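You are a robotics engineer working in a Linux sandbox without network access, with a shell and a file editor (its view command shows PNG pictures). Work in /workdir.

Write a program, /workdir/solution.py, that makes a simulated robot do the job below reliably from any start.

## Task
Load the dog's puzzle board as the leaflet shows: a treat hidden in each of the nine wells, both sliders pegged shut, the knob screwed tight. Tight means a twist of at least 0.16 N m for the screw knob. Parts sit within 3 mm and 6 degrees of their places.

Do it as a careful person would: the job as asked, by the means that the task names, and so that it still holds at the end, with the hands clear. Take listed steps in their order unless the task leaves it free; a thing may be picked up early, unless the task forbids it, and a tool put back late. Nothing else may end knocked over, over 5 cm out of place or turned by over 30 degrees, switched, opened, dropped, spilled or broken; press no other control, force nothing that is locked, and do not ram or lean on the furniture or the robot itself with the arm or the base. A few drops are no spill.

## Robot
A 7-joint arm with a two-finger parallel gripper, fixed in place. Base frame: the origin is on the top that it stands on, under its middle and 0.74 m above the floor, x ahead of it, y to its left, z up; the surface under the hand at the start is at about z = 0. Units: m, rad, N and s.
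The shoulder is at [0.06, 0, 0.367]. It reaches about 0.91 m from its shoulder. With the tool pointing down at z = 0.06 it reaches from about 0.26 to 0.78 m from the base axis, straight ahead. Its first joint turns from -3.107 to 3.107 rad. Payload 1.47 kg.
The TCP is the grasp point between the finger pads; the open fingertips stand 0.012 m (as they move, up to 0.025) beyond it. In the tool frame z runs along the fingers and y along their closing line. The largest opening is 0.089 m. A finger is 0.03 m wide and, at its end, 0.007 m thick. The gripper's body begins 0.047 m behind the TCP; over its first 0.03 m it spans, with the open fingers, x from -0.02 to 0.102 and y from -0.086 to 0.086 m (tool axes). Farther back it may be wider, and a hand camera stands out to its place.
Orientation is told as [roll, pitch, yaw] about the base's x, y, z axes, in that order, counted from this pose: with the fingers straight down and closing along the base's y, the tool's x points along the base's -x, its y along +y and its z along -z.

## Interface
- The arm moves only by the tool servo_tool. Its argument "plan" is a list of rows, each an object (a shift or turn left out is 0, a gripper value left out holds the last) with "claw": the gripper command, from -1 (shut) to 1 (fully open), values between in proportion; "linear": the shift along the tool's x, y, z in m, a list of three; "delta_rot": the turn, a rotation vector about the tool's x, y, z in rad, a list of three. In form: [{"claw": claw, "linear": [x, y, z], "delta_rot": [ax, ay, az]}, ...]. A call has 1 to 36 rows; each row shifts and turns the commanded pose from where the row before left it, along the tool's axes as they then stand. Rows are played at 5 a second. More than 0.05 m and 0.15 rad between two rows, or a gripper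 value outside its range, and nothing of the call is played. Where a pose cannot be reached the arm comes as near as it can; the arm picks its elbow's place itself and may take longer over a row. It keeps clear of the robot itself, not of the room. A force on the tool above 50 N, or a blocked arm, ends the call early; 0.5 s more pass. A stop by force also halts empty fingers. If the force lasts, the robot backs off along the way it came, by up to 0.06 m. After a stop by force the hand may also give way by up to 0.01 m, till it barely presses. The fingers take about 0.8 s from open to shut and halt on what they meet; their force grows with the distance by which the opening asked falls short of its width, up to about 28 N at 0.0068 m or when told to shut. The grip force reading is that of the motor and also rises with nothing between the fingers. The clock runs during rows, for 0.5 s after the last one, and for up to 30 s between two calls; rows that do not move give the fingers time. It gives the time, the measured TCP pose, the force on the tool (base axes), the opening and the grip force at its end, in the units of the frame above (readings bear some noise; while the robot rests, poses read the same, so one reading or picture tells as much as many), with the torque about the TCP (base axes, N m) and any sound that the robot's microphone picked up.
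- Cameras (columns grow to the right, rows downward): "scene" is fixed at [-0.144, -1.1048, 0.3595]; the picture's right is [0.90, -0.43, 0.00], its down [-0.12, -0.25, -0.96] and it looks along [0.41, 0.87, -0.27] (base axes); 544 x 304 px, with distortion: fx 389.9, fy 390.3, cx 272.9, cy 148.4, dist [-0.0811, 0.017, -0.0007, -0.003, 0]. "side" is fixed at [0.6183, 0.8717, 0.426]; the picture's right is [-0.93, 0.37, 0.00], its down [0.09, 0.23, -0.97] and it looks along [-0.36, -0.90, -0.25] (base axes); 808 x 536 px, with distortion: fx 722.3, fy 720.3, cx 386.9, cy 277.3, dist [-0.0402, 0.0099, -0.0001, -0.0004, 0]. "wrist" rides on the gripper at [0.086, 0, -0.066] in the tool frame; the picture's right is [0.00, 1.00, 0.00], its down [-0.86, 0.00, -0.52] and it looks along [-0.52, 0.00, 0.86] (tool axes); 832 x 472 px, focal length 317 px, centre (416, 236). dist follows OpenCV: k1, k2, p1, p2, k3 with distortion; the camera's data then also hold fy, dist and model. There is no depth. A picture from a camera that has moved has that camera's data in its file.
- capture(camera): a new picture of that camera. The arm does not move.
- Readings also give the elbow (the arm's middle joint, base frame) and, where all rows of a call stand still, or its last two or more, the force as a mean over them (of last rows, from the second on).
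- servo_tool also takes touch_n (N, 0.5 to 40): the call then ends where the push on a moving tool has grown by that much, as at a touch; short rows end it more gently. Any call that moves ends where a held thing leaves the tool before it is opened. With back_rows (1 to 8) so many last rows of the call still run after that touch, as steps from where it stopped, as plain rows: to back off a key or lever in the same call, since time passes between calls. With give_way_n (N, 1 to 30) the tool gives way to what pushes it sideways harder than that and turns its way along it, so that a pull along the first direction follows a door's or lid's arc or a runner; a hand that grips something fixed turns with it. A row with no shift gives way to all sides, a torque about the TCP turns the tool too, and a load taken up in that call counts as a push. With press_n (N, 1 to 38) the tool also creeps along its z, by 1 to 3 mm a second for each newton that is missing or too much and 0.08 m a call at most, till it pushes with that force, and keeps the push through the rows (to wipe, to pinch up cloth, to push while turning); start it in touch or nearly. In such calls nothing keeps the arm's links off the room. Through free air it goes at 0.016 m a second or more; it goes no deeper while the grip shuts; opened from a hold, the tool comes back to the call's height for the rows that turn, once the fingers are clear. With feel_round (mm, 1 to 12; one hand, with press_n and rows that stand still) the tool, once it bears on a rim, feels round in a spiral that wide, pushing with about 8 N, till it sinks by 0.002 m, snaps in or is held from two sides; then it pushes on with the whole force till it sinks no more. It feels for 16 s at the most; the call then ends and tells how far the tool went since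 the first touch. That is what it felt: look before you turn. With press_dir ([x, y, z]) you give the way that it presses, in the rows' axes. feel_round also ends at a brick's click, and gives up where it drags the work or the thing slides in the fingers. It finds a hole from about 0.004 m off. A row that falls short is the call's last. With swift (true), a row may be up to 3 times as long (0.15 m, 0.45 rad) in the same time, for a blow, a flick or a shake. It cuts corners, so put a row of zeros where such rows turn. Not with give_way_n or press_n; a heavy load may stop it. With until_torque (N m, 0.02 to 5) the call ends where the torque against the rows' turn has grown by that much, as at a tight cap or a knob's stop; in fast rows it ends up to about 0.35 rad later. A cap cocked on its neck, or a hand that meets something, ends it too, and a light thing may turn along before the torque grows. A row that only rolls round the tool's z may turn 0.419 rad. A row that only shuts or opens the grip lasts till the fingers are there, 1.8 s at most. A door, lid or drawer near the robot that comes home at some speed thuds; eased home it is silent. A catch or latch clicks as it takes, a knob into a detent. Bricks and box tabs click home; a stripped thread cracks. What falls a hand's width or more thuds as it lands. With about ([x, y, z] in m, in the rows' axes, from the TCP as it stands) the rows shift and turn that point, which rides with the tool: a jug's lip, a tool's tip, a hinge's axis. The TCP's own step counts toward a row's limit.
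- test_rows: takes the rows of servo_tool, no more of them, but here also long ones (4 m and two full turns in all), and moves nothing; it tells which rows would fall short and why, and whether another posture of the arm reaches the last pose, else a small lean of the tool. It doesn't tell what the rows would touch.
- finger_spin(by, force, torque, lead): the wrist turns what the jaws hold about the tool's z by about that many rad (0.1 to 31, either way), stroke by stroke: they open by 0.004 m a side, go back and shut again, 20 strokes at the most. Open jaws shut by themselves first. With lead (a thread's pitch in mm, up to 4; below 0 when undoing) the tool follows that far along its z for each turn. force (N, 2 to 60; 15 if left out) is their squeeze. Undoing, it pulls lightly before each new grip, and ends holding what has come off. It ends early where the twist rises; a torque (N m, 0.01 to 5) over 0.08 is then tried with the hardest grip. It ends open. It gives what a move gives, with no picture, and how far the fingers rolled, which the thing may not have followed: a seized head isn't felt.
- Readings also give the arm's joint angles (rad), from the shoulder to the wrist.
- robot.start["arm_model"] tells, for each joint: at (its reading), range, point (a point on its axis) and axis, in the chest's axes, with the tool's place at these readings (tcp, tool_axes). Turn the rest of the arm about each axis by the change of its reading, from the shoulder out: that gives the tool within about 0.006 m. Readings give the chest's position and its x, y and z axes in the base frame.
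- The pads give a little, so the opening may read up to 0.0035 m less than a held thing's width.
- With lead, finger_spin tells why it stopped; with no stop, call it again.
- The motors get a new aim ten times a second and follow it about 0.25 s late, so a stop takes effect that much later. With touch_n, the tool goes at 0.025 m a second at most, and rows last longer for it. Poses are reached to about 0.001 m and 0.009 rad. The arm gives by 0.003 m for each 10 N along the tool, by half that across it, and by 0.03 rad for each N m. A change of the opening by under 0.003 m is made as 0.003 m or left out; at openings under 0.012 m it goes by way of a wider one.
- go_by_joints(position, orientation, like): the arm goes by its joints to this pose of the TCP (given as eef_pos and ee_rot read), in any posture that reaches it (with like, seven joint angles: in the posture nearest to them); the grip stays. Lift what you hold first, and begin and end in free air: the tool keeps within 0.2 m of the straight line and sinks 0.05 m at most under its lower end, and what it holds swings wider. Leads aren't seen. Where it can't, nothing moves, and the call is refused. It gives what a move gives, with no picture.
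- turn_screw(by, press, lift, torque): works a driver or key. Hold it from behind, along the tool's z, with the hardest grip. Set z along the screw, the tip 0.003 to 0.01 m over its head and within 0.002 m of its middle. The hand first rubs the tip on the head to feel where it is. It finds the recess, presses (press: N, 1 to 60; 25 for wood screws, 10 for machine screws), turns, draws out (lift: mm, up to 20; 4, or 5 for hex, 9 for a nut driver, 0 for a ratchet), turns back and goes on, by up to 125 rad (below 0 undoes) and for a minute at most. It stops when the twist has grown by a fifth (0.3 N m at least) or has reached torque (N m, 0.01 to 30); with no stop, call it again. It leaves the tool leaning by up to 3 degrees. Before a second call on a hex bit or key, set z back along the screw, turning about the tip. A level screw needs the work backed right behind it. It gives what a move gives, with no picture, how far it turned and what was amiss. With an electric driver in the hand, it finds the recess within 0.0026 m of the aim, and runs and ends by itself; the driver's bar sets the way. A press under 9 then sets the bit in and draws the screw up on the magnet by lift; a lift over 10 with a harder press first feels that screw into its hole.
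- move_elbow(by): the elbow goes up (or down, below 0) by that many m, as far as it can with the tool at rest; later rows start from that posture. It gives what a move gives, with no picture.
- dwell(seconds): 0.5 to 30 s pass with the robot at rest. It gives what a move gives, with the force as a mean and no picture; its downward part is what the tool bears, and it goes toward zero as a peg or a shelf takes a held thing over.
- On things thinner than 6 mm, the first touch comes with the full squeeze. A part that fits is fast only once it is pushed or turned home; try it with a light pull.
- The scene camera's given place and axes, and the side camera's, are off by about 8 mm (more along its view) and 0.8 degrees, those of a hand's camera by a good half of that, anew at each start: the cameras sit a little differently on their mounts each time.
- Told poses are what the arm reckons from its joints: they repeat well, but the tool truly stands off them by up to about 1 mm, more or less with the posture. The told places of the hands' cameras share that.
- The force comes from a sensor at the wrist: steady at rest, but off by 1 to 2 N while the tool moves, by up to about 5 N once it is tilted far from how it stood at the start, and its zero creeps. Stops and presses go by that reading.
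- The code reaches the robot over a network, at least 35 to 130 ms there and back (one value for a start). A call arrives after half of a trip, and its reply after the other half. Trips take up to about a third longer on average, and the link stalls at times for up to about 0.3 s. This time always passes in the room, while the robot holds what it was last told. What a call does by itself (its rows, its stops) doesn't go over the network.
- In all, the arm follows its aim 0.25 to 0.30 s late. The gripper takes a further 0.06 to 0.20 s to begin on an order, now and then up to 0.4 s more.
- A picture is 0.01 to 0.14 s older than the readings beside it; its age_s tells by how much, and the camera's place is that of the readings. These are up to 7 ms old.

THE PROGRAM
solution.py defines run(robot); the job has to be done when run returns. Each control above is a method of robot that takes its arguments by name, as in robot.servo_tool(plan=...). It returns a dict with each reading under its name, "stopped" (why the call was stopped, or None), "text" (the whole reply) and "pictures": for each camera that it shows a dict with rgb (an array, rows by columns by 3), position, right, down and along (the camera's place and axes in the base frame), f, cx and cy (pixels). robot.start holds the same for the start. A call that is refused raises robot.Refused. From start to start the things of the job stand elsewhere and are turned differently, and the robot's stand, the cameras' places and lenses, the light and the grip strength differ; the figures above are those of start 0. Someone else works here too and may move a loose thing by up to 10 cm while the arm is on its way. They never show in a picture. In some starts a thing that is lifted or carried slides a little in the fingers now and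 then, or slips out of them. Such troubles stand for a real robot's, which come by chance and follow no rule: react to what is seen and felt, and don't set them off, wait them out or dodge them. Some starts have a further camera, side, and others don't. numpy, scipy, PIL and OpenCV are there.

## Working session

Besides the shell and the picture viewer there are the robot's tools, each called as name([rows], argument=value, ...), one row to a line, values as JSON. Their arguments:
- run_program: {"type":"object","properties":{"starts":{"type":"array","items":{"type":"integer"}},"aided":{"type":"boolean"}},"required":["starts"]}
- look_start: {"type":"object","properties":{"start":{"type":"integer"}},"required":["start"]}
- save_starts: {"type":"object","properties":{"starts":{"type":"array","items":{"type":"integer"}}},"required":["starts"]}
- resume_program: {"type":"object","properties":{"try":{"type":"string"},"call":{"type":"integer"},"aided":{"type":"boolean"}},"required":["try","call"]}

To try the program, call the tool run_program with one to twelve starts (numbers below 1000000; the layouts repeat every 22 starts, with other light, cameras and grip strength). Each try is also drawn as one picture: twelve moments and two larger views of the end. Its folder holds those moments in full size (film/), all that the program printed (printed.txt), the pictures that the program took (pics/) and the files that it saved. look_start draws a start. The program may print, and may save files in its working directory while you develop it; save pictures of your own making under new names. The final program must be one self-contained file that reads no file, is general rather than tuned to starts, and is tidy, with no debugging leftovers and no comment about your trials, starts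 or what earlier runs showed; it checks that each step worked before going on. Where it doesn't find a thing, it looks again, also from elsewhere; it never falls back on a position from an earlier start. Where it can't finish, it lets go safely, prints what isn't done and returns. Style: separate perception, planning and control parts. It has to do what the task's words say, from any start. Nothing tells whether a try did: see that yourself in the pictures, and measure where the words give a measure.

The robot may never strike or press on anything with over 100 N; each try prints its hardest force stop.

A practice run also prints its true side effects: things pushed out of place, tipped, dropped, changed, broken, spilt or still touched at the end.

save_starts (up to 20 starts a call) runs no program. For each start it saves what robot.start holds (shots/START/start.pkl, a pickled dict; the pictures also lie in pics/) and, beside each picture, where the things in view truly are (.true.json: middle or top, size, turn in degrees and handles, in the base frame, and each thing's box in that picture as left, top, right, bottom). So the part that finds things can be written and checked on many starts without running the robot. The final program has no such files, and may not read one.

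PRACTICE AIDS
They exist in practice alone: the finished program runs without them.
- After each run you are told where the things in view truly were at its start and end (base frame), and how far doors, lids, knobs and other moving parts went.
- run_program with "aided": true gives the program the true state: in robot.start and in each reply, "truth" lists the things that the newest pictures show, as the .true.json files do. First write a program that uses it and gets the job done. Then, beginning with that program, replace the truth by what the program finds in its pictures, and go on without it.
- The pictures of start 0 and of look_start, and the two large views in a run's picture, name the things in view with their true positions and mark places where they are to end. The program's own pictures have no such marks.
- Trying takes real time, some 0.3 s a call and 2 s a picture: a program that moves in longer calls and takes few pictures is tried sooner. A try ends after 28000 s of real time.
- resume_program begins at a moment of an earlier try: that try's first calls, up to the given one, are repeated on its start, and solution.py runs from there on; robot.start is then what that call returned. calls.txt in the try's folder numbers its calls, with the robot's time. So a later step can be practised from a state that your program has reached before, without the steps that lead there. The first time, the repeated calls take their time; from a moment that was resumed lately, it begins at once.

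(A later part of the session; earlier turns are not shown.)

```bash
cd /workdir && sed -n 1,420p src/i_job.py
```

```text
# =============================================================================
# Control: moving and looking with the scene in mind
# =============================================================================

HIGH = 0.40


@dataclass(eq=False)
class Load:
    """The part in the hand, its pose in the tool's frame, the jaws' opening on it and the failures with it."""
    kind: Kind
    held: np.ndarray
    opening: float
    misses: int = 0


class Mover:
    """Gets the hand about without touching anything, and keeps the scene up to date."""

    def __init__(self, robot):
        self.arm = Arm(robot)
        self.scene = Scene()
        self.load = self.lost = None
        self.vain_searches, self.stuck = 0, False

    def balls(self, opening=None):
        balls = [hand_balls(self.arm.opening)] + ([] if opening is None else [hand_balls(opening)])
        return np.vstack(balls + ([load_balls(self.load.kind, self.load.held)] if self.load else []))

    def room_at(self, poses):
        return clearances(np.array(poses), self.balls(), self.scene.obstacles()).min()

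    def travel(self, goal, opening=None):
        """Goes to a pose by a clear way. Tells whether there was one."""
        arm, obstacles = self.arm, self.scene.obstacles()
        limit = max(TOO_AWKWARD, arm.joints.awkwardness(arm.posture, obstacles) + 0.5)
        way = self.best_way(goal, opening, limit)
        if way is None:
            return False
        while way:
            self.ease_posture(way[:LOOKAHEAD])
            _, length, cost = arm.joints.leg(arm.posture, way, obstacles)
            if cost > limit:
                raise Setback("the arm can't go on from this posture")
            self.go_along(way[:length], opening)
            way = way[length:]
        self.ease_posture()
        return True

    def best_way(self, goal, opening, limit):
        """The first clear way on which the arm stands easily, else a more awkward one within the limit, or None."""
        arm, obstacles, others = self.arm, self.scene.obstacles(), []
        for way in itertools.islice(routes(arm.tool, goal, self.balls(opening), obstacles), 0, 20, 2):
            cost = arm.joints.rehearse(arm.posture, way, obstacles)
            if cost < 0.6 and arm.can_follow(way):
                return way
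            if 0.6 <= cost < limit:
                others.append((cost + 0.1 * len(others), way))
        return next((way for _, way in sorted(others, key=lambda other: other[0]) if arm.can_follow(way)), None)

    def go_along(self, poses, opening):
        """Follows poses through free air; an arm that is stopped on the way goes back along it."""
        arm, passed = self.arm, [self.arm.tool] + poses
        arrived, reason = arm.follow(poses, opening), arm.stopped
        self.check_load()
        if not arrived:
            reached = int(np.argmin([np.abs(pose - arm.tool).sum() for pose in passed]))
            arm.follow(passed[:max(reached, 1)][::-1])
            self.check_load()
            self.stuck = True
            raise Setback(f"the arm stopped on its way ({reason})")

    def ease_posture(self, ahead=()):
        """Swings the elbow to where it suits the tool's pose and those ahead, if the hand has room to sway a little."""
        arm, room = self.arm, self.room_at([self.arm.tool])
        if room > 0.006:
            arm.swing_elbow(arm.joints.best_swing(arm.posture, ahead, self.scene.obstacles()), min(room / 2, 0.012))
            self.check_load()

    def check_load(self):
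        if self.load and (self.arm.opening < self.load.opening - 0.006 or "left the tool" in (self.arm.stopped or "")):
            kind, self.load = self.load.kind, None
            self.lose(kind, apply(self.arm.tool, (0, 0, 0.02)))
            raise Setback(f"the {kind.name} slipped out of the fingers")

    def lose(self, kind, place):
        """Notes a part that lies in an unknown way about there, to be looked for before anything else."""
        self.scene.last_seen[kind] = place * (1, 1, 0)
        self.lost = kind

    def stand_off(self):
        """Goes high up, and there takes the arm's easiest posture."""
        arm, self.stuck = self.arm, False
        radius, azimuth = polar(arm.tool[:3, 3])
        goals = [hand_pose(from_polar(np.clip(radius, 0.36, 0.42), azimuth + more, 0.34), azimuth + more, 0.2)
                 for more in (0, 0.3, -0.3, 0.6, -0.6)]
        goals = [goal for goal in goals if self.room_at([goal]) > 0.08]
        goal = next(filter(self.travel, goals), None)
        if goal is None and goals:
            goal = goals[0]
            rise = straight(arm.tool, raised(arm.tool, max(0.0, 0.3 - arm.tool[2, 3])))
            if self.room_at(rise) > 0:
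                arm.follow(rise, touch_n=8)
        if goal is not None and self.room_at(straight(arm.tool, goal)) > 0.06:
            arm.change_posture(goal)
            self.check_load()

    def observe(self):
        """Takes a picture and learns from it. Gives the picture and the board as that has it."""
        view = self.arm.look()
        self.check_load()
        if not view.calibrated:
            return view, find_board(view, self.scene.board)
        hidden = np.zeros(view.shape, bool)
        if self.load:
            held = fit_held(view, self.load.kind, self.load.held)
            self.load.held = self.load.held if held is None else held
            hidden = view.silhouette(self.load.kind.at(view.tool @ self.load.held), 6)
        board = self.scene.track_board(view, hidden)
        self.scene.notice(view, hidden)
        return view, board

    def look_at(self, target, distance, swivelled=None, lean=None):
        """Observes a place, if that can be done, with the hand about so swivelled and leaning."""
        def wish(pose):
            turning = 0.3 * abs(swivel(pose) - swivel(self.arm.tool)) if swivelled is None else 3 * abs(swivel(pose) - swivelled)
            return turning + (0 if lean is None else 6 * abs(hand_angles(pose)[1] - lean))

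        opening = None if self.load else FULL_OPENING
        for pose in viewpoints(np.asarray(target, float), distance, self.balls(opening), self.scene.obstacles(), wish)[:4]:
            if self.travel(pose, opening):
                return self.observe()
        return None, None

    def search_board(self):
        """Looks down from high up, first at the start and then from farther along the table."""
        arm = self.arm
        radius, azimuth = polar(arm.tool[:3, 3])
        radius = np.clip(radius, 0.44, 0.48)
        arm.line(raised(arm.tool, max(0.0, HIGH - arm.tool[2, 3])), opening=FULL_OPENING)
        arm.change_posture(hand_pose(from_polar(radius, azimuth, HIGH), azimuth, 0.3))
        views, left = [], [azimuth + 0.4 * k for k in (1, -1, 2, -2, 3, -3, 4, -4)]
        while True:
            views.append(arm.look())
            board = find_board(views[-1])
            if board is not None:
                return levelled(board), views
            table = find_table(views)[0]
            inward = [a for a in left if abs(a) < 2.4 and polygon_distance(from_polar(radius, a, 0)[None, :2], table) < -0.12]
            if not inward:
                raise Setback("the board isn't in sight")
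            left.remove(inward[0])
            self.travel(hand_pose(from_polar(radius, inward[0], HIGH), inward[0], 0.3))

    def overview(self):
        """High views of the board and of the table beyond both its ends."""
        spots = [apply(self.scene.board, (x, 0.06, 0)) for x in (-0.27, 0.02, 0.33)]
        spots.sort(key=lambda spot: polar(spot)[1])
        if norm(spots[0] - self.arm.tool[:3, 3]) > norm(spots[-1] - self.arm.tool[:3, 3]):
            spots.reverse()
        views = []
        for radius, azimuth in map(polar, spots):
            lean = float(np.interp(radius, (0.25, 0.55), (0.2, 0.5)))
            if self.travel(hand_pose(from_polar(np.clip(radius + 0.06, 0.44, 0.60), azimuth, HIGH), azimuth, lean)):
                views.append(self.arm.look())
        return views

    def survey(self):
        """Finds the board, the room's fixtures, the camera's calibration and the loose parts."""
        arm, scene = self.arm, self.scene
        scene.board, first = self.search_board()
        scene.map_room(first)
        seen = [(view, find_board(view, scene.board)) for view in self.overview()]
        scene.board = next((levelled(board) for _, board in seen[::-1] if board is not None), scene.board)
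        scene.map_room(first + [view for view, _ in seen])
        for swivelled, distance in ((-1.7, 0.23), (0.0, 0.20), (1.7, 0.23)):
            seen.append(self.look_at(apply(scene.board, (0, 0.03, BOARD_TOP)), distance, swivelled, 0.0))
        sightings = [(view, board) for view, board in seen if board is not None]
        if len(sightings) < 4:
            raise Setback("the board wasn't seen from enough sides")
        calibration, board, errors = calibrate(sightings)
        print('calibrated', calibration.mount[:3, 3] * 1e3, calibration.gains, errors * 1e3)  #DBG
        if errors.max() > 0.0035:
            raise Setback("the board didn't stay in one place")
        arm.calibration, scene.board = calibration, board
        for view in first:
            view.correct(calibration)
        for view in (view for view, _ in seen if view is not None):
            view.correct(calibration)
            scene.notice(view, view.fingers)
        for side in (1, -1):
            places = [t.pose[:3, 3] for t in scene.loose if side * apply(inverse(board), t.pose[:3, 3])[0] > 0]
            if places:
                self.look_at(np.mean(places, axis=0), 0.3, lean=0.0)
        print('loose', [len(scene.parts(k)) for k in KINDS])  #DBG

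    def refind_board(self):
        """Looks for a board that isn't where it was, from higher up and from several sides."""
        for distance, swivelled in ((0.3, None), (0.38, 0.0), (0.38, 1.2), (0.38, -1.2)):
            if self.look_at(self.scene.board[:3, 3], distance, swivelled)[1] is not None:
                return
        raise Setback("the board isn't in sight")

    def search(self, kind):
        """Looks for one more part of a kind: first where one went missing, then all over the table."""
        scene = self.scene
        origin, known, tried = scene.last_seen.get(kind, scene.board[:3, 3]), list(scene.loose), []
        spots = sorted((p for p in scene.table_points(0.2, 0.0) if 0.15 < polar(p)[0] < 0.9), key=lambda p: norm(p - origin))
        for spot, swivelled in [(origin, None), (origin, 1.2), (origin, -1.2)] + [(spot, None) for spot in spots]:
            view, board = self.look_at(spot, 0.28, swivelled)
            if view is None:
                continue
            for seat in [seat for seat in SEATS if seat.kind is kind and kind is not KNOB and seat not in scene.filled]:
                if scene.seated(view, board, seat) is not None if seat.slide else scene.shows_filled(view, board, seat):
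                    scene.filled.append(seat)
                    return
            known = [thing for thing in scene.loose if thing in known or thing.kind is not kind]
            places = [thing.pose[:3, 3] for thing in scene.parts(kind) if thing not in known]
            places += sorted((place for _, place in scene.unexplained(view, kind, scene.loose)), key=lambda p: norm(p - origin))
            for place in places:
                if all(norm(place - other) > 0.025 for other in tried):
                    tried.append(place)
                    if self.examine(kind, place, known):
                        return
            if any(thing not in known for thing in scene.parts(kind)):
                return
        self.vain_searches += 1
        raise Setback(f"no {kind.name} is in sight")

    def examine(self, kind, place, known):
        """Looks at a place from several sides to learn how the part there lies. Tells whether one does."""
        scene, sights, masks = self.scene, [], []
        start = np.copysign(1.4, swivel(self.arm.tool))
        for distance, swivelled in itertools.product((0.19, 0.26), (start, 0.0, -start)):
            view, _ = self.look_at(place, distance, swivelled, -0.1)
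            found = [] if view is None else [p for p in scene.unexplained(view, kind, known) if norm(p[1] - place) < 0.04]
            if found:
                masks.append(min(found, key=lambda patch: norm(patch[1] - place))[0])
                sights.append((view, (scene.explained(view, known) | other_colours(view, kind)) & ~masks[-1]))
            elif view is not None and not masks and distance > 0.2:
                return False
            if len(sights) == 3:
                break
        if len(sights) < 2 or np.ptp([view.eye for view, _ in sights], axis=0).max() < 0.05:
            return False
        pose = fit_stray(kind, sights, masks, [TABLE, CarvedBoard(scene.board)])
        if pose is None:
            return False
        scene.loose = [t for t in scene.loose if t in known or gap(t.pose, pose) > 0.04]
        stands = tilt_of(pose) == 0 and pose[2, 3] < 0.002 + TRAY_FLOOR * (kind is TREAT)
        scene.loose.append(Thing(kind, pose, sights[-1][0], stray=not stands))
        return True

    def views_of(self, seat):
        """Pictures of a seat, each with the board as it has it: one from here, then more from other sides."""
        yield self.observe()
        for swivelled, lean in ((0.0, 0.3), (1.3, 0.1), (-1.3, 0.1), (0.0, -0.3)):
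            yield self.look_at(apply(self.scene.board, (seat.x, seat.y, BOARD_TOP)), 0.2, swivelled, lean)

    def confirm(self, seat):
        return any(self.scene.shows_filled(view, board, seat) for view, board in self.views_of(seat))


# =============================================================================
# Control: taking and putting
# =============================================================================

TWIST = 0.22  # N m: a margin over the 0.16 that counts as tight
STROKES = 60  # at most; 24 whole ones take the knob down its thread


class Handler(Mover):
    def hover(self, grips):
        """Brings the open hand over the first of these grips that the arm gets to. Gives that grip, or None."""
        return next((grip for grip in grips[:6] if self.travel(grip.tool(HOVER), grip.width + JAW_PLAY)), None)

    def take(self, grips):
        """Takes a loose thing by one of these grips. Tells whether there was a way to one."""
        grip = self.hover(grips)
        if grip is None:
            return False
        thing = grip.thing
        self.sight(thing)
        if not grip.has_room(self.scene.obstacles(thing, carved=True)):
            raise Setback(f"something is in the way at the {thing.kind.name}")
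        self.close_on(grip)
        if thing.stray and not self.ease_out(grip):
            self.back_off(grip, f"the {thing.kind.name} doesn't come free")
        self.scene.loose.remove(thing)
        self.arm.line(shift(*(grip.back * HOVER)) @ self.arm.tool, 0.02)
        self.check_load()
        return True

    def sight(self, thing):
        """Measures the thing under the hand anew."""
        expected, name = thing.pose, thing.kind.name
        view, _ = self.observe()
        if thing.seen_in is not view:
            for swivelled, lean in ((0.8, 0.3), (-0.8, -0.2)):
                view, _ = self.look_at(expected[:3, 3], 0.2, swivelled, lean)
                if thing.seen_in is view or thing not in self.scene.loose:
                    break
            thing.misses += 1
            if thing in self.scene.loose and thing.seen_in is not view:
                self.scene.forget(thing)
            raise Setback(f"the {name} wasn't seen where it had been")
        print('  take', thing.pose[:3, 3], 'off', round(gap(expected, thing.pose) * 1e3, 1), round(np.degrees(norm(rotvec(inverse(expected) @ thing.pose)))), 'swivel/lean', round(swivel(view.tool), 2), round(hand_angles(view.tool)[1], 2), self.arm.reply['joint angles'])  #DBG
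        if gap(expected, thing.pose) > 0.006 or norm(rotvec(inverse(expected) @ thing.pose)) > 0.2:
            raise Setback(f"the {name} lies otherwise than it seemed")

    def close_on(self, grip):
        """Comes down on a thing from above its grip and shuts the jaws on it."""
        arm, kind = self.arm, grip.thing.kind
        arm.line(grip.tool(kind.height - kind.tips + 0.008), 0.02)
        arm.line(grip.tool(), 0.003, touch_n=6)
        if (arm.tool - grip.tool())[:3, 3] @ grip.back > 0.003:
            self.back_off(grip, f"the fingers met something at the {kind.name}")
        arm.jaws(0.0)
        offset = (inverse(arm.tool) @ grip.tool())[:3, 3]
        print('  gripped', arm.opening, arm.reply['grip_force'], offset * 1e3)  #DBG
        if not -0.0055 < arm.opening - grip.width < 0.002:
            self.back_off(grip, f"the jaws didn't close on the {kind.name}")
        self.load = Load(kind, shift(offset[0], 0, offset[2]) @ inverse(squared(kind, grip.pose)), arm.opening)

    def ease_out(self, grip):
        """Draws a gripped thing gently out of where it lies. Tells whether it came; if not, it is back there."""
        start = self.arm.tool
        if self.arm.line(shift(*(grip.back * 0.012)) @ start, 0.003, touch_n=8):
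            return True
        self.arm.line(start, 0.003, touch_n=8)
        return False

    def back_off(self, grip, reason):
        self.load = None
        grip.thing.misses += 1
        self.arm.jaws(grip.width + JAW_PLAY)
        self.arm.line(shift(*(grip.back * HOVER)) @ self.arm.tool, 0.02)
        raise Setback(reason)

    def let_go(self, back=UP):
        arm = self.arm
        opening, self.load = self.load.opening + 0.010, None
        arm.jaws(opening)
        arm.line(shift(*(unit(back + 0.3 * UP) * (HOVER + 0.005))) @ arm.tool, 0.02)

    def set_down(self):
        """Sets the load down on a free spot of the table, as upright as the grip allows."""
        arm, scene, load = self.arm, self.scene, self.load
        tool, points = standing_pose(load.kind, load.held), scene.bare_points(0.075)
        places = resting_places(points, tool, arm.tool, self.balls(), scene.obstacles()) if len(points) else []
        place = next((place for place in places[:6] if self.travel(raised(place, 0.03))), None)
        if place is None:
            raise Setback(f"no way to set the {load.kind.name} down")
        self.observe()
        arm.line(raised(place, 0.012), 0.02)
        arm.line(raised(place, -0.008), 0.002, touch_n=3)
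        self.check_load()
        pose = arm.tool @ load.held
        print('  set down', pose[:3, 3], round(np.degrees(tilt_of(pose))), 'lean', hand_angles(arm.tool)[1], (arm.tool - place)[2, 3] * 1e3)  #DBG
        self.let_go(-arm.tool[:3, 2])
        if tilt_of(pose) < 0.1:
            scene.loose.append(Thing(load.kind, levelled(pose)))
        else:
            self.lose(load.kind, pose[:3, 3])

    def aim_at(self, seat, load):
        """Hovers over the seat and measures the board and the load. Gives the part's pose over the seat, at z = 0."""
        scene, board, refound = self.scene, self.scene.board, False
        height = shift(z=max(seat.rim, RAIL_TOP) + 0.014)
        for _ in range(5):
            yaw = best_turn(seat, board, load.held, load.opening, scene.obstacles())
            if yaw is None or not self.travel(board @ seat.entry(0) @ turn(z=yaw) @ height @ inverse(load.held)):
                raise Setback(f"no way to the place of the {seat.name}")
            view, board = self.observe()
            if board is None and not refound:
                self.refind_board()
                board, refound = scene.board, True
                continue
            board = scene.board if board is None else board
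            print('  aim', board[:3, 3], round(np.degrees(yaw_of(board)), 2), 'swivel', round(swivel(view.tool), 2), self.arm.reply['joint angles'])  #DBG
            entry = board @ seat.entry(0) @ turn(z=yaw)
            error = inverse(entry @ height) @ view.tool @ load.held
            if norm(error[:3, 3]) < 0.007 and norm(rotvec(error)) < 0.06:
                return board, entry
        raise Setback(f"the {seat.name} won't come over its place")

    def put(self, seat):
        """Brings the load into its seat and lets go of it there."""
        arm, load = self.arm, self.load
        board, entry = self.aim_at(seat, load)
        if seat.kind is TREAT:
            grip = inverse(board @ seat.entry(0)) @ entry @ inverse(load.held)
            goal = entry @ shift(z=release_height(seat, board, grip, load.opening)) @ inverse(load.held)
            arm.settle(raised(goal, 0.006))
            arm.line(goal, 0.003, touch_n=4)
            self.check_load()
            print('  down', (arm.tool - goal)[:3, 3] * 1e3, bool(arm.stopped))  #DBG
            if arm.tool[2, 3] > goal[2, 3] + 0.003:
                self.withdraw("the treat met the rim of its well")
        else:
            self.insert(seat, entry)
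        if seat.slide:
            self.slide_shut(seat, board)
        if seat.kind is KNOB:
            self.start_thread()
        self.let_go()

    def withdraw(self, reason):
        self.arm.line(raised(self.arm.tool, 0.035), 0.004, touch_n=15)
        self.check_load()
        raise Setback(reason)

    def insert(self, seat, entry):
        """Lowers the load to the bottom of its seat; where it meets the rim, tries again a little to the side."""
        arm, grip = self.arm, inverse(self.load.held)
        bottom = seat.floor + (THREAD_LENGTH if seat.kind is KNOB else 0.0)
        for probe in probes(seat):
            over, goal = (entry @ probe @ shift(z=z) @ grip for z in (seat.rim + 0.003, bottom))
```

```bash
cd /workdir && sed -n 412,680p src/i_job.py
```

```text
        self.check_load()
        raise Setback(reason)

    def insert(self, seat, entry):
        """Lowers the load to the bottom of its seat; where it meets the rim, tries again a little to the side."""
        arm, grip = self.arm, inverse(self.load.held)
        bottom = seat.floor + (THREAD_LENGTH if seat.kind is KNOB else 0.0)
        for probe in probes(seat):
            over, goal = (entry @ probe @ shift(z=z) @ grip for z in (seat.rim + 0.003, bottom))
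            arm.settle(over)
            if self.push_home(goal, seat.rim - bottom):
                return
            if not arm.line(raised(arm.tool, over[2, 3] - arm.tool[2, 3]), 0.002, touch_n=12):
                break
        self.withdraw(f"the {seat.name} didn't go in")

    def push_home(self, goal, depth):
        """Goes down to the goal, so far under a rim. A part that is past the rim and rubs is pushed on harder."""
        arm, aim = self.arm, goal
        for step, force in ((0.002, 6), (0.001, 9), (0.001, 11), (0.001, 11), (0.001, 11)):
            arm.line(raised(aim, -0.001), step, touch_n=force)
            self.check_load()
            print('  down', (arm.tool - goal)[:3, 3] * 1e3, bool(arm.stopped), arm.force)  #DBG
            left = arm.tool[2, 3] - goal[2, 3]
            if left < 0.0016 or force > 6 and left > depth - 0.003:
                break
            aim = raised(arm.tool, -left)
        return left < 0.0016

    def slide_shut(self, seat, board):
        """Runs a slider along its channel, just off the floor, to its place under the rails."""
        arm, along = self.arm, board[:3, 1]

        def left():
            return (board @ seat.home() - arm.tool @ self.load.held)[:3, 3] @ along

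        floor = arm.tool[2, 3]
        for lift in (0.0006, 0.0006, 0.0, 0.001, 0.0006, 0.0):
            begin = raised(arm.tool, floor + lift - arm.tool[2, 3])
            arm.follow(straight(begin, shift(*(along * left())) @ begin, 0.004), touch_n=8)
            self.check_load()
            print('  slide', round(left() * 1e3, 1), arm.force, bool(arm.stopped))  #DBG
            if abs(left()) < (0.002 if arm.stopped else 0.001):
                return
        arm.line(shift(*(along * (left() + seat.slide))) @ arm.tool, 0.004, touch_n=12)
        self.withdraw("the slider didn't run shut")

    def start_thread(self):
        """Turns the knob under a light press until a light pull shows that its thread has caught."""
        arm = self.arm
        first = arm.tool
        for press in (0.0007, 0.0012, 0.0017):
            arm.twist(stroke(first, press), TWIST)
            self.check_load()
            seated = arm.tool
            arm.line(raised(seated, 0.004), 0.0005, touch_n=4)
            print('  thread', (seated - first)[:3, 3] * 1e3, (arm.tool - seated)[:3, 3] * 1e3, arm.stopped and arm.stopped[:70])  #DBG
            if arm.stopped and arm.tool[2, 3] < seated[2, 3] + 0.0025:
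                arm.follow([seated])
                return
            arm.line(raised(first, 0.002), 0.002)
            arm.line(first, 0.001, touch_n=5)
        self.withdraw("the knob's thread didn't catch")

    def screw_down(self):
        """Turns the knob stroke by stroke until it bears the twist. Tells whether it does; None if it isn't there."""
        arm, width = self.arm, KNOB.widths[0]
        grip = raised(grip_pose(KNOB, 0.0) @ shift(z=-tip_reach(width)), 0.001)
        _, entry = self.aim_at(KNOB_SEAT, Load(KNOB, inverse(grip), width))
        start = entry @ shift(z=KNOB_SEAT.floor) @ grip
        arm.jaws(width + JAW_PLAY)
        arm.line(raised(start, 0.018), 0.01)
        tight = None
        if arm.line(start, 0.003, touch_n=6):
            tight = self.make_strokes(start, width)
        arm.line(raised(arm.tool, HOVER), 0.02)
        return tight

    def make_strokes(self, start, width):
        """The knob is tight once it has stopped one stroke and, in a new grip, a slow turn right at its beginning."""
        arm, posture, resisted = self.arm, self.arm.posture, False
        for _ in range(STROKES):
            arm.hop(start, posture)
            arm.settle(start)
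            arm.jaws(0.0)
            if abs(arm.opening - width) > 0.004:
                arm.jaws(width + JAW_PLAY)
                return None
            gripped = arm.tool
            poses = [gripped @ turn(z=0.01 * k) for k in range(1, 16)] if resisted else stroke(gripped, 0.0003)
            again, resisted = resisted, arm.twist(poses, TWIST)
            print('  stroke', (gripped - start)[:3, 3] * 1e3, (arm.tool - start)[:3, 3] * 1e3, round(rotvec(inverse(gripped) @ arm.tool)[2], 3), arm.force, arm.reply['wrist_torque'], arm.reply['joint angles'], arm.stopped and arm.stopped[:50])  #DBG
            arm.jaws(width + JAW_PLAY)
            if resisted and again:
                return True
        return False


# =============================================================================
# The job
# =============================================================================

ATTEMPTS = 16  # for each step
VAIN_SEARCHES = 3  # of the whole table, in all


class Job(Handler):
    def __init__(self, robot):
        super().__init__(robot)
        self.shut, self.trims, self.tight = [], Counter(), False
        self.misplaced = None  # after the last look: the locked parts that aren't in their places

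    def grips(self, kind, plan):
        """The grips that plan finds on the loose things of a kind; things and grips that have failed come later."""
        found = []
        for thing in self.scene.parts(kind):
            grips = plan(thing)
            first = thing.misses % max(len(grips), 1)
            found += (grips[first:] + grips[:first])[:4]
        return sorted(found, key=lambda g: g.cost + 2 * g.thing.misses + 3 * (g.thing.sightings < 2) - 10 * g.thing.stray)

    def fetch(self, seat):
        """Takes a part for a seat. One that can't go there in one grip is set down on the table instead."""
        scene, kind = self.scene, seat.kind
        strays = [thing for thing in scene.parts(kind) if thing.stray]

        def direct(thing):
            usable = tilt_of(thing.pose) < 0.1 and (thing.stray or not strays)
            return grips_for(thing, seat, scene.board, scene.obstacles(thing)) if usable else []

        def by_table(thing):
            return regrips_for(thing, scene.obstacles(thing, carved=True)) if thing.stray or not strays else []

        if not self.take(self.grips(kind, direct)):
            if not self.take(self.grips(kind, by_table)):
                self.make_way(min(strays or scene.parts(kind), key=lambda thing: thing.misses))
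            self.set_down()

    def make_way(self, thing):
        """For a thing that no grip gets at: first takes a new look at it, the next time takes a neighbour away."""
        scene = self.scene
        thing.misses += 1
        neighbours = sorted((t for t in scene.loose if t is not thing and gap(t.pose, thing.pose) < 0.11),
                            key=lambda t: gap(t.pose, thing.pose))
        for other in neighbours[:3] if thing.misses % 2 == 0 else ():
            if self.take(regrips_for(other, scene.obstacles(other, carved=True))):
                return
        self.stand_off()
        self.look_at(thing.pose[:3, 3], 0.24)
        raise Setback(f"no way to a {thing.kind.name}")

    def fill(self, seat):
        """One attempt to fill a seat, or a step toward that."""
        scene = self.scene
        if self.load and (self.load.misses > 1 or self.load.kind is not seat.kind):
            self.set_down()
        if self.lost or not (self.load or scene.parts(seat.kind)):
            kind, self.lost = self.lost or seat.kind, None
            return self.search(kind)
        if not self.load:
            self.fetch(seat)
        if not self.load:
            return
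        self.load.misses += 1
        self.put(seat)
        scene.filled.append(seat)
        if seat is not KNOB_SEAT and not seat.slide:
            self.check(seat)

    def trim(self, seat):
        """Sees whether a slider is right at its place; one that has stayed short is run on by its handle."""
        scene = self.scene
        sightings = ((board, scene.seated(view, board, seat)) for view, board in self.views_of(seat))
        board, pose = next((sighting for sighting in sightings if sighting[1] is not None), (None, None))
        allowed = min(0.0015 + 0.0005 * self.trims[seat], 0.0025)
        if pose is not None and abs((inverse(board @ seat.home()) @ pose)[1, 3]) < allowed:
            return self.shut.append(seat)
        self.strike_off(seat)
        grip = None if pose is None else self.hover(grips_for(Thing(SLIDER, pose), seat, board, scene.obstacles()))
        if grip is None:
            raise Setback("the slider isn't in its place")
        self.trims[seat] += 1
        self.close_on(grip)
        self.slide_shut(seat, board)
        self.let_go()
        scene.filled.append(seat)
        self.lost = None

    def tighten(self):
        tight = self.screw_down()
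        if tight is None:
            self.strike_off(KNOB_SEAT)
        if not tight:
            raise Setback("the knob didn't get tight")
        self.check(KNOB_SEAT)
        self.tight = True

    def check(self, seat):
        if not self.confirm(seat):
            self.strike_off(seat)
            raise Setback(f"the {seat.name} isn't in its place")

    def strike_off(self, seat):
        self.scene.filled.remove(seat)
        self.lose(seat.kind, apply(self.scene.board, (seat.x, seat.y, 0)))

    def inspect(self):
        """Looks the loaded board over. A cover or a peg that isn't in its place is struck off, to be put in anew."""
        scene = self.scene
        doubtful = [seat for seat in scene.filled if seat.kind is not TREAT]
        for swivelled in (0.0, 1.5):
            if doubtful:
                view, board = self.look_at(scene.board[:3, 3] + BOARD_TOP * UP, 0.24, swivelled)
                doubtful = [seat for seat in doubtful if not scene.shows_filled(view, board, seat)]
        for seat in doubtful:
            if seat.kind in (CUP, BLOCK, PEG):
                self.check(seat)
        self.misplaced = [seat for seat in doubtful if seat.kind not in (CUP, BLOCK, PEG) and not self.confirm(seat)]

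    def next_step(self):
        """The next step in the leaflet's order, as a method and its arguments."""
        if self.arm.calibration is None:
            return (self.survey,)
        for seat in SEATS:
            if seat not in self.scene.filled:
                return self.fill, seat
            if seat.slide and seat not in self.shut:
                return self.trim, seat
            if seat is KNOB_SEAT and not self.tight:
                return (self.tighten,)
        return (self.inspect,)

    def attempt(self, action, *arguments):
        try:
            action(*arguments)
        except (Setback, self.arm.robot.Refused) as setback:
            print(f"Setback: {setback}.")

    def work(self):
        attempts = Counter()
        while self.misplaced is None:
            step = self.next_step()
            attempts[step] += 1
            if attempts[step] > ATTEMPTS or self.vain_searches > VAIN_SEARCHES:
                return
            print(step[0].__name__, *[(s.name, s.x) for s in step[1:]])  #DBG
            self.attempt(*step)
            self.attempt(self.ease_posture)
            if self.stuck or self.arm.joints.awkwardness(self.arm.posture, self.scene.obstacles()) > 3:
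                self.attempt(self.stand_off)

    def clear_off(self):
        """Lets go of what is held and takes the hand away."""
        for _ in range(3):
            if self.load:
                self.attempt(self.set_down)
        self.attempt(self.stand_off)

    def undone(self):
        names = [seat.name for seat in SEATS if seat not in self.scene.filled or seat in (self.misplaced or ())]
        return names + ["tightening the knob"] * (not self.tight) + ["the last look"] * (self.misplaced is None)


def run(robot):
    job = Job(robot)
    job.work()
    job.clear_off()
    print(f"Not done: {', '.join(job.undone())}." if job.undone() else "Done: the board is loaded.")
```

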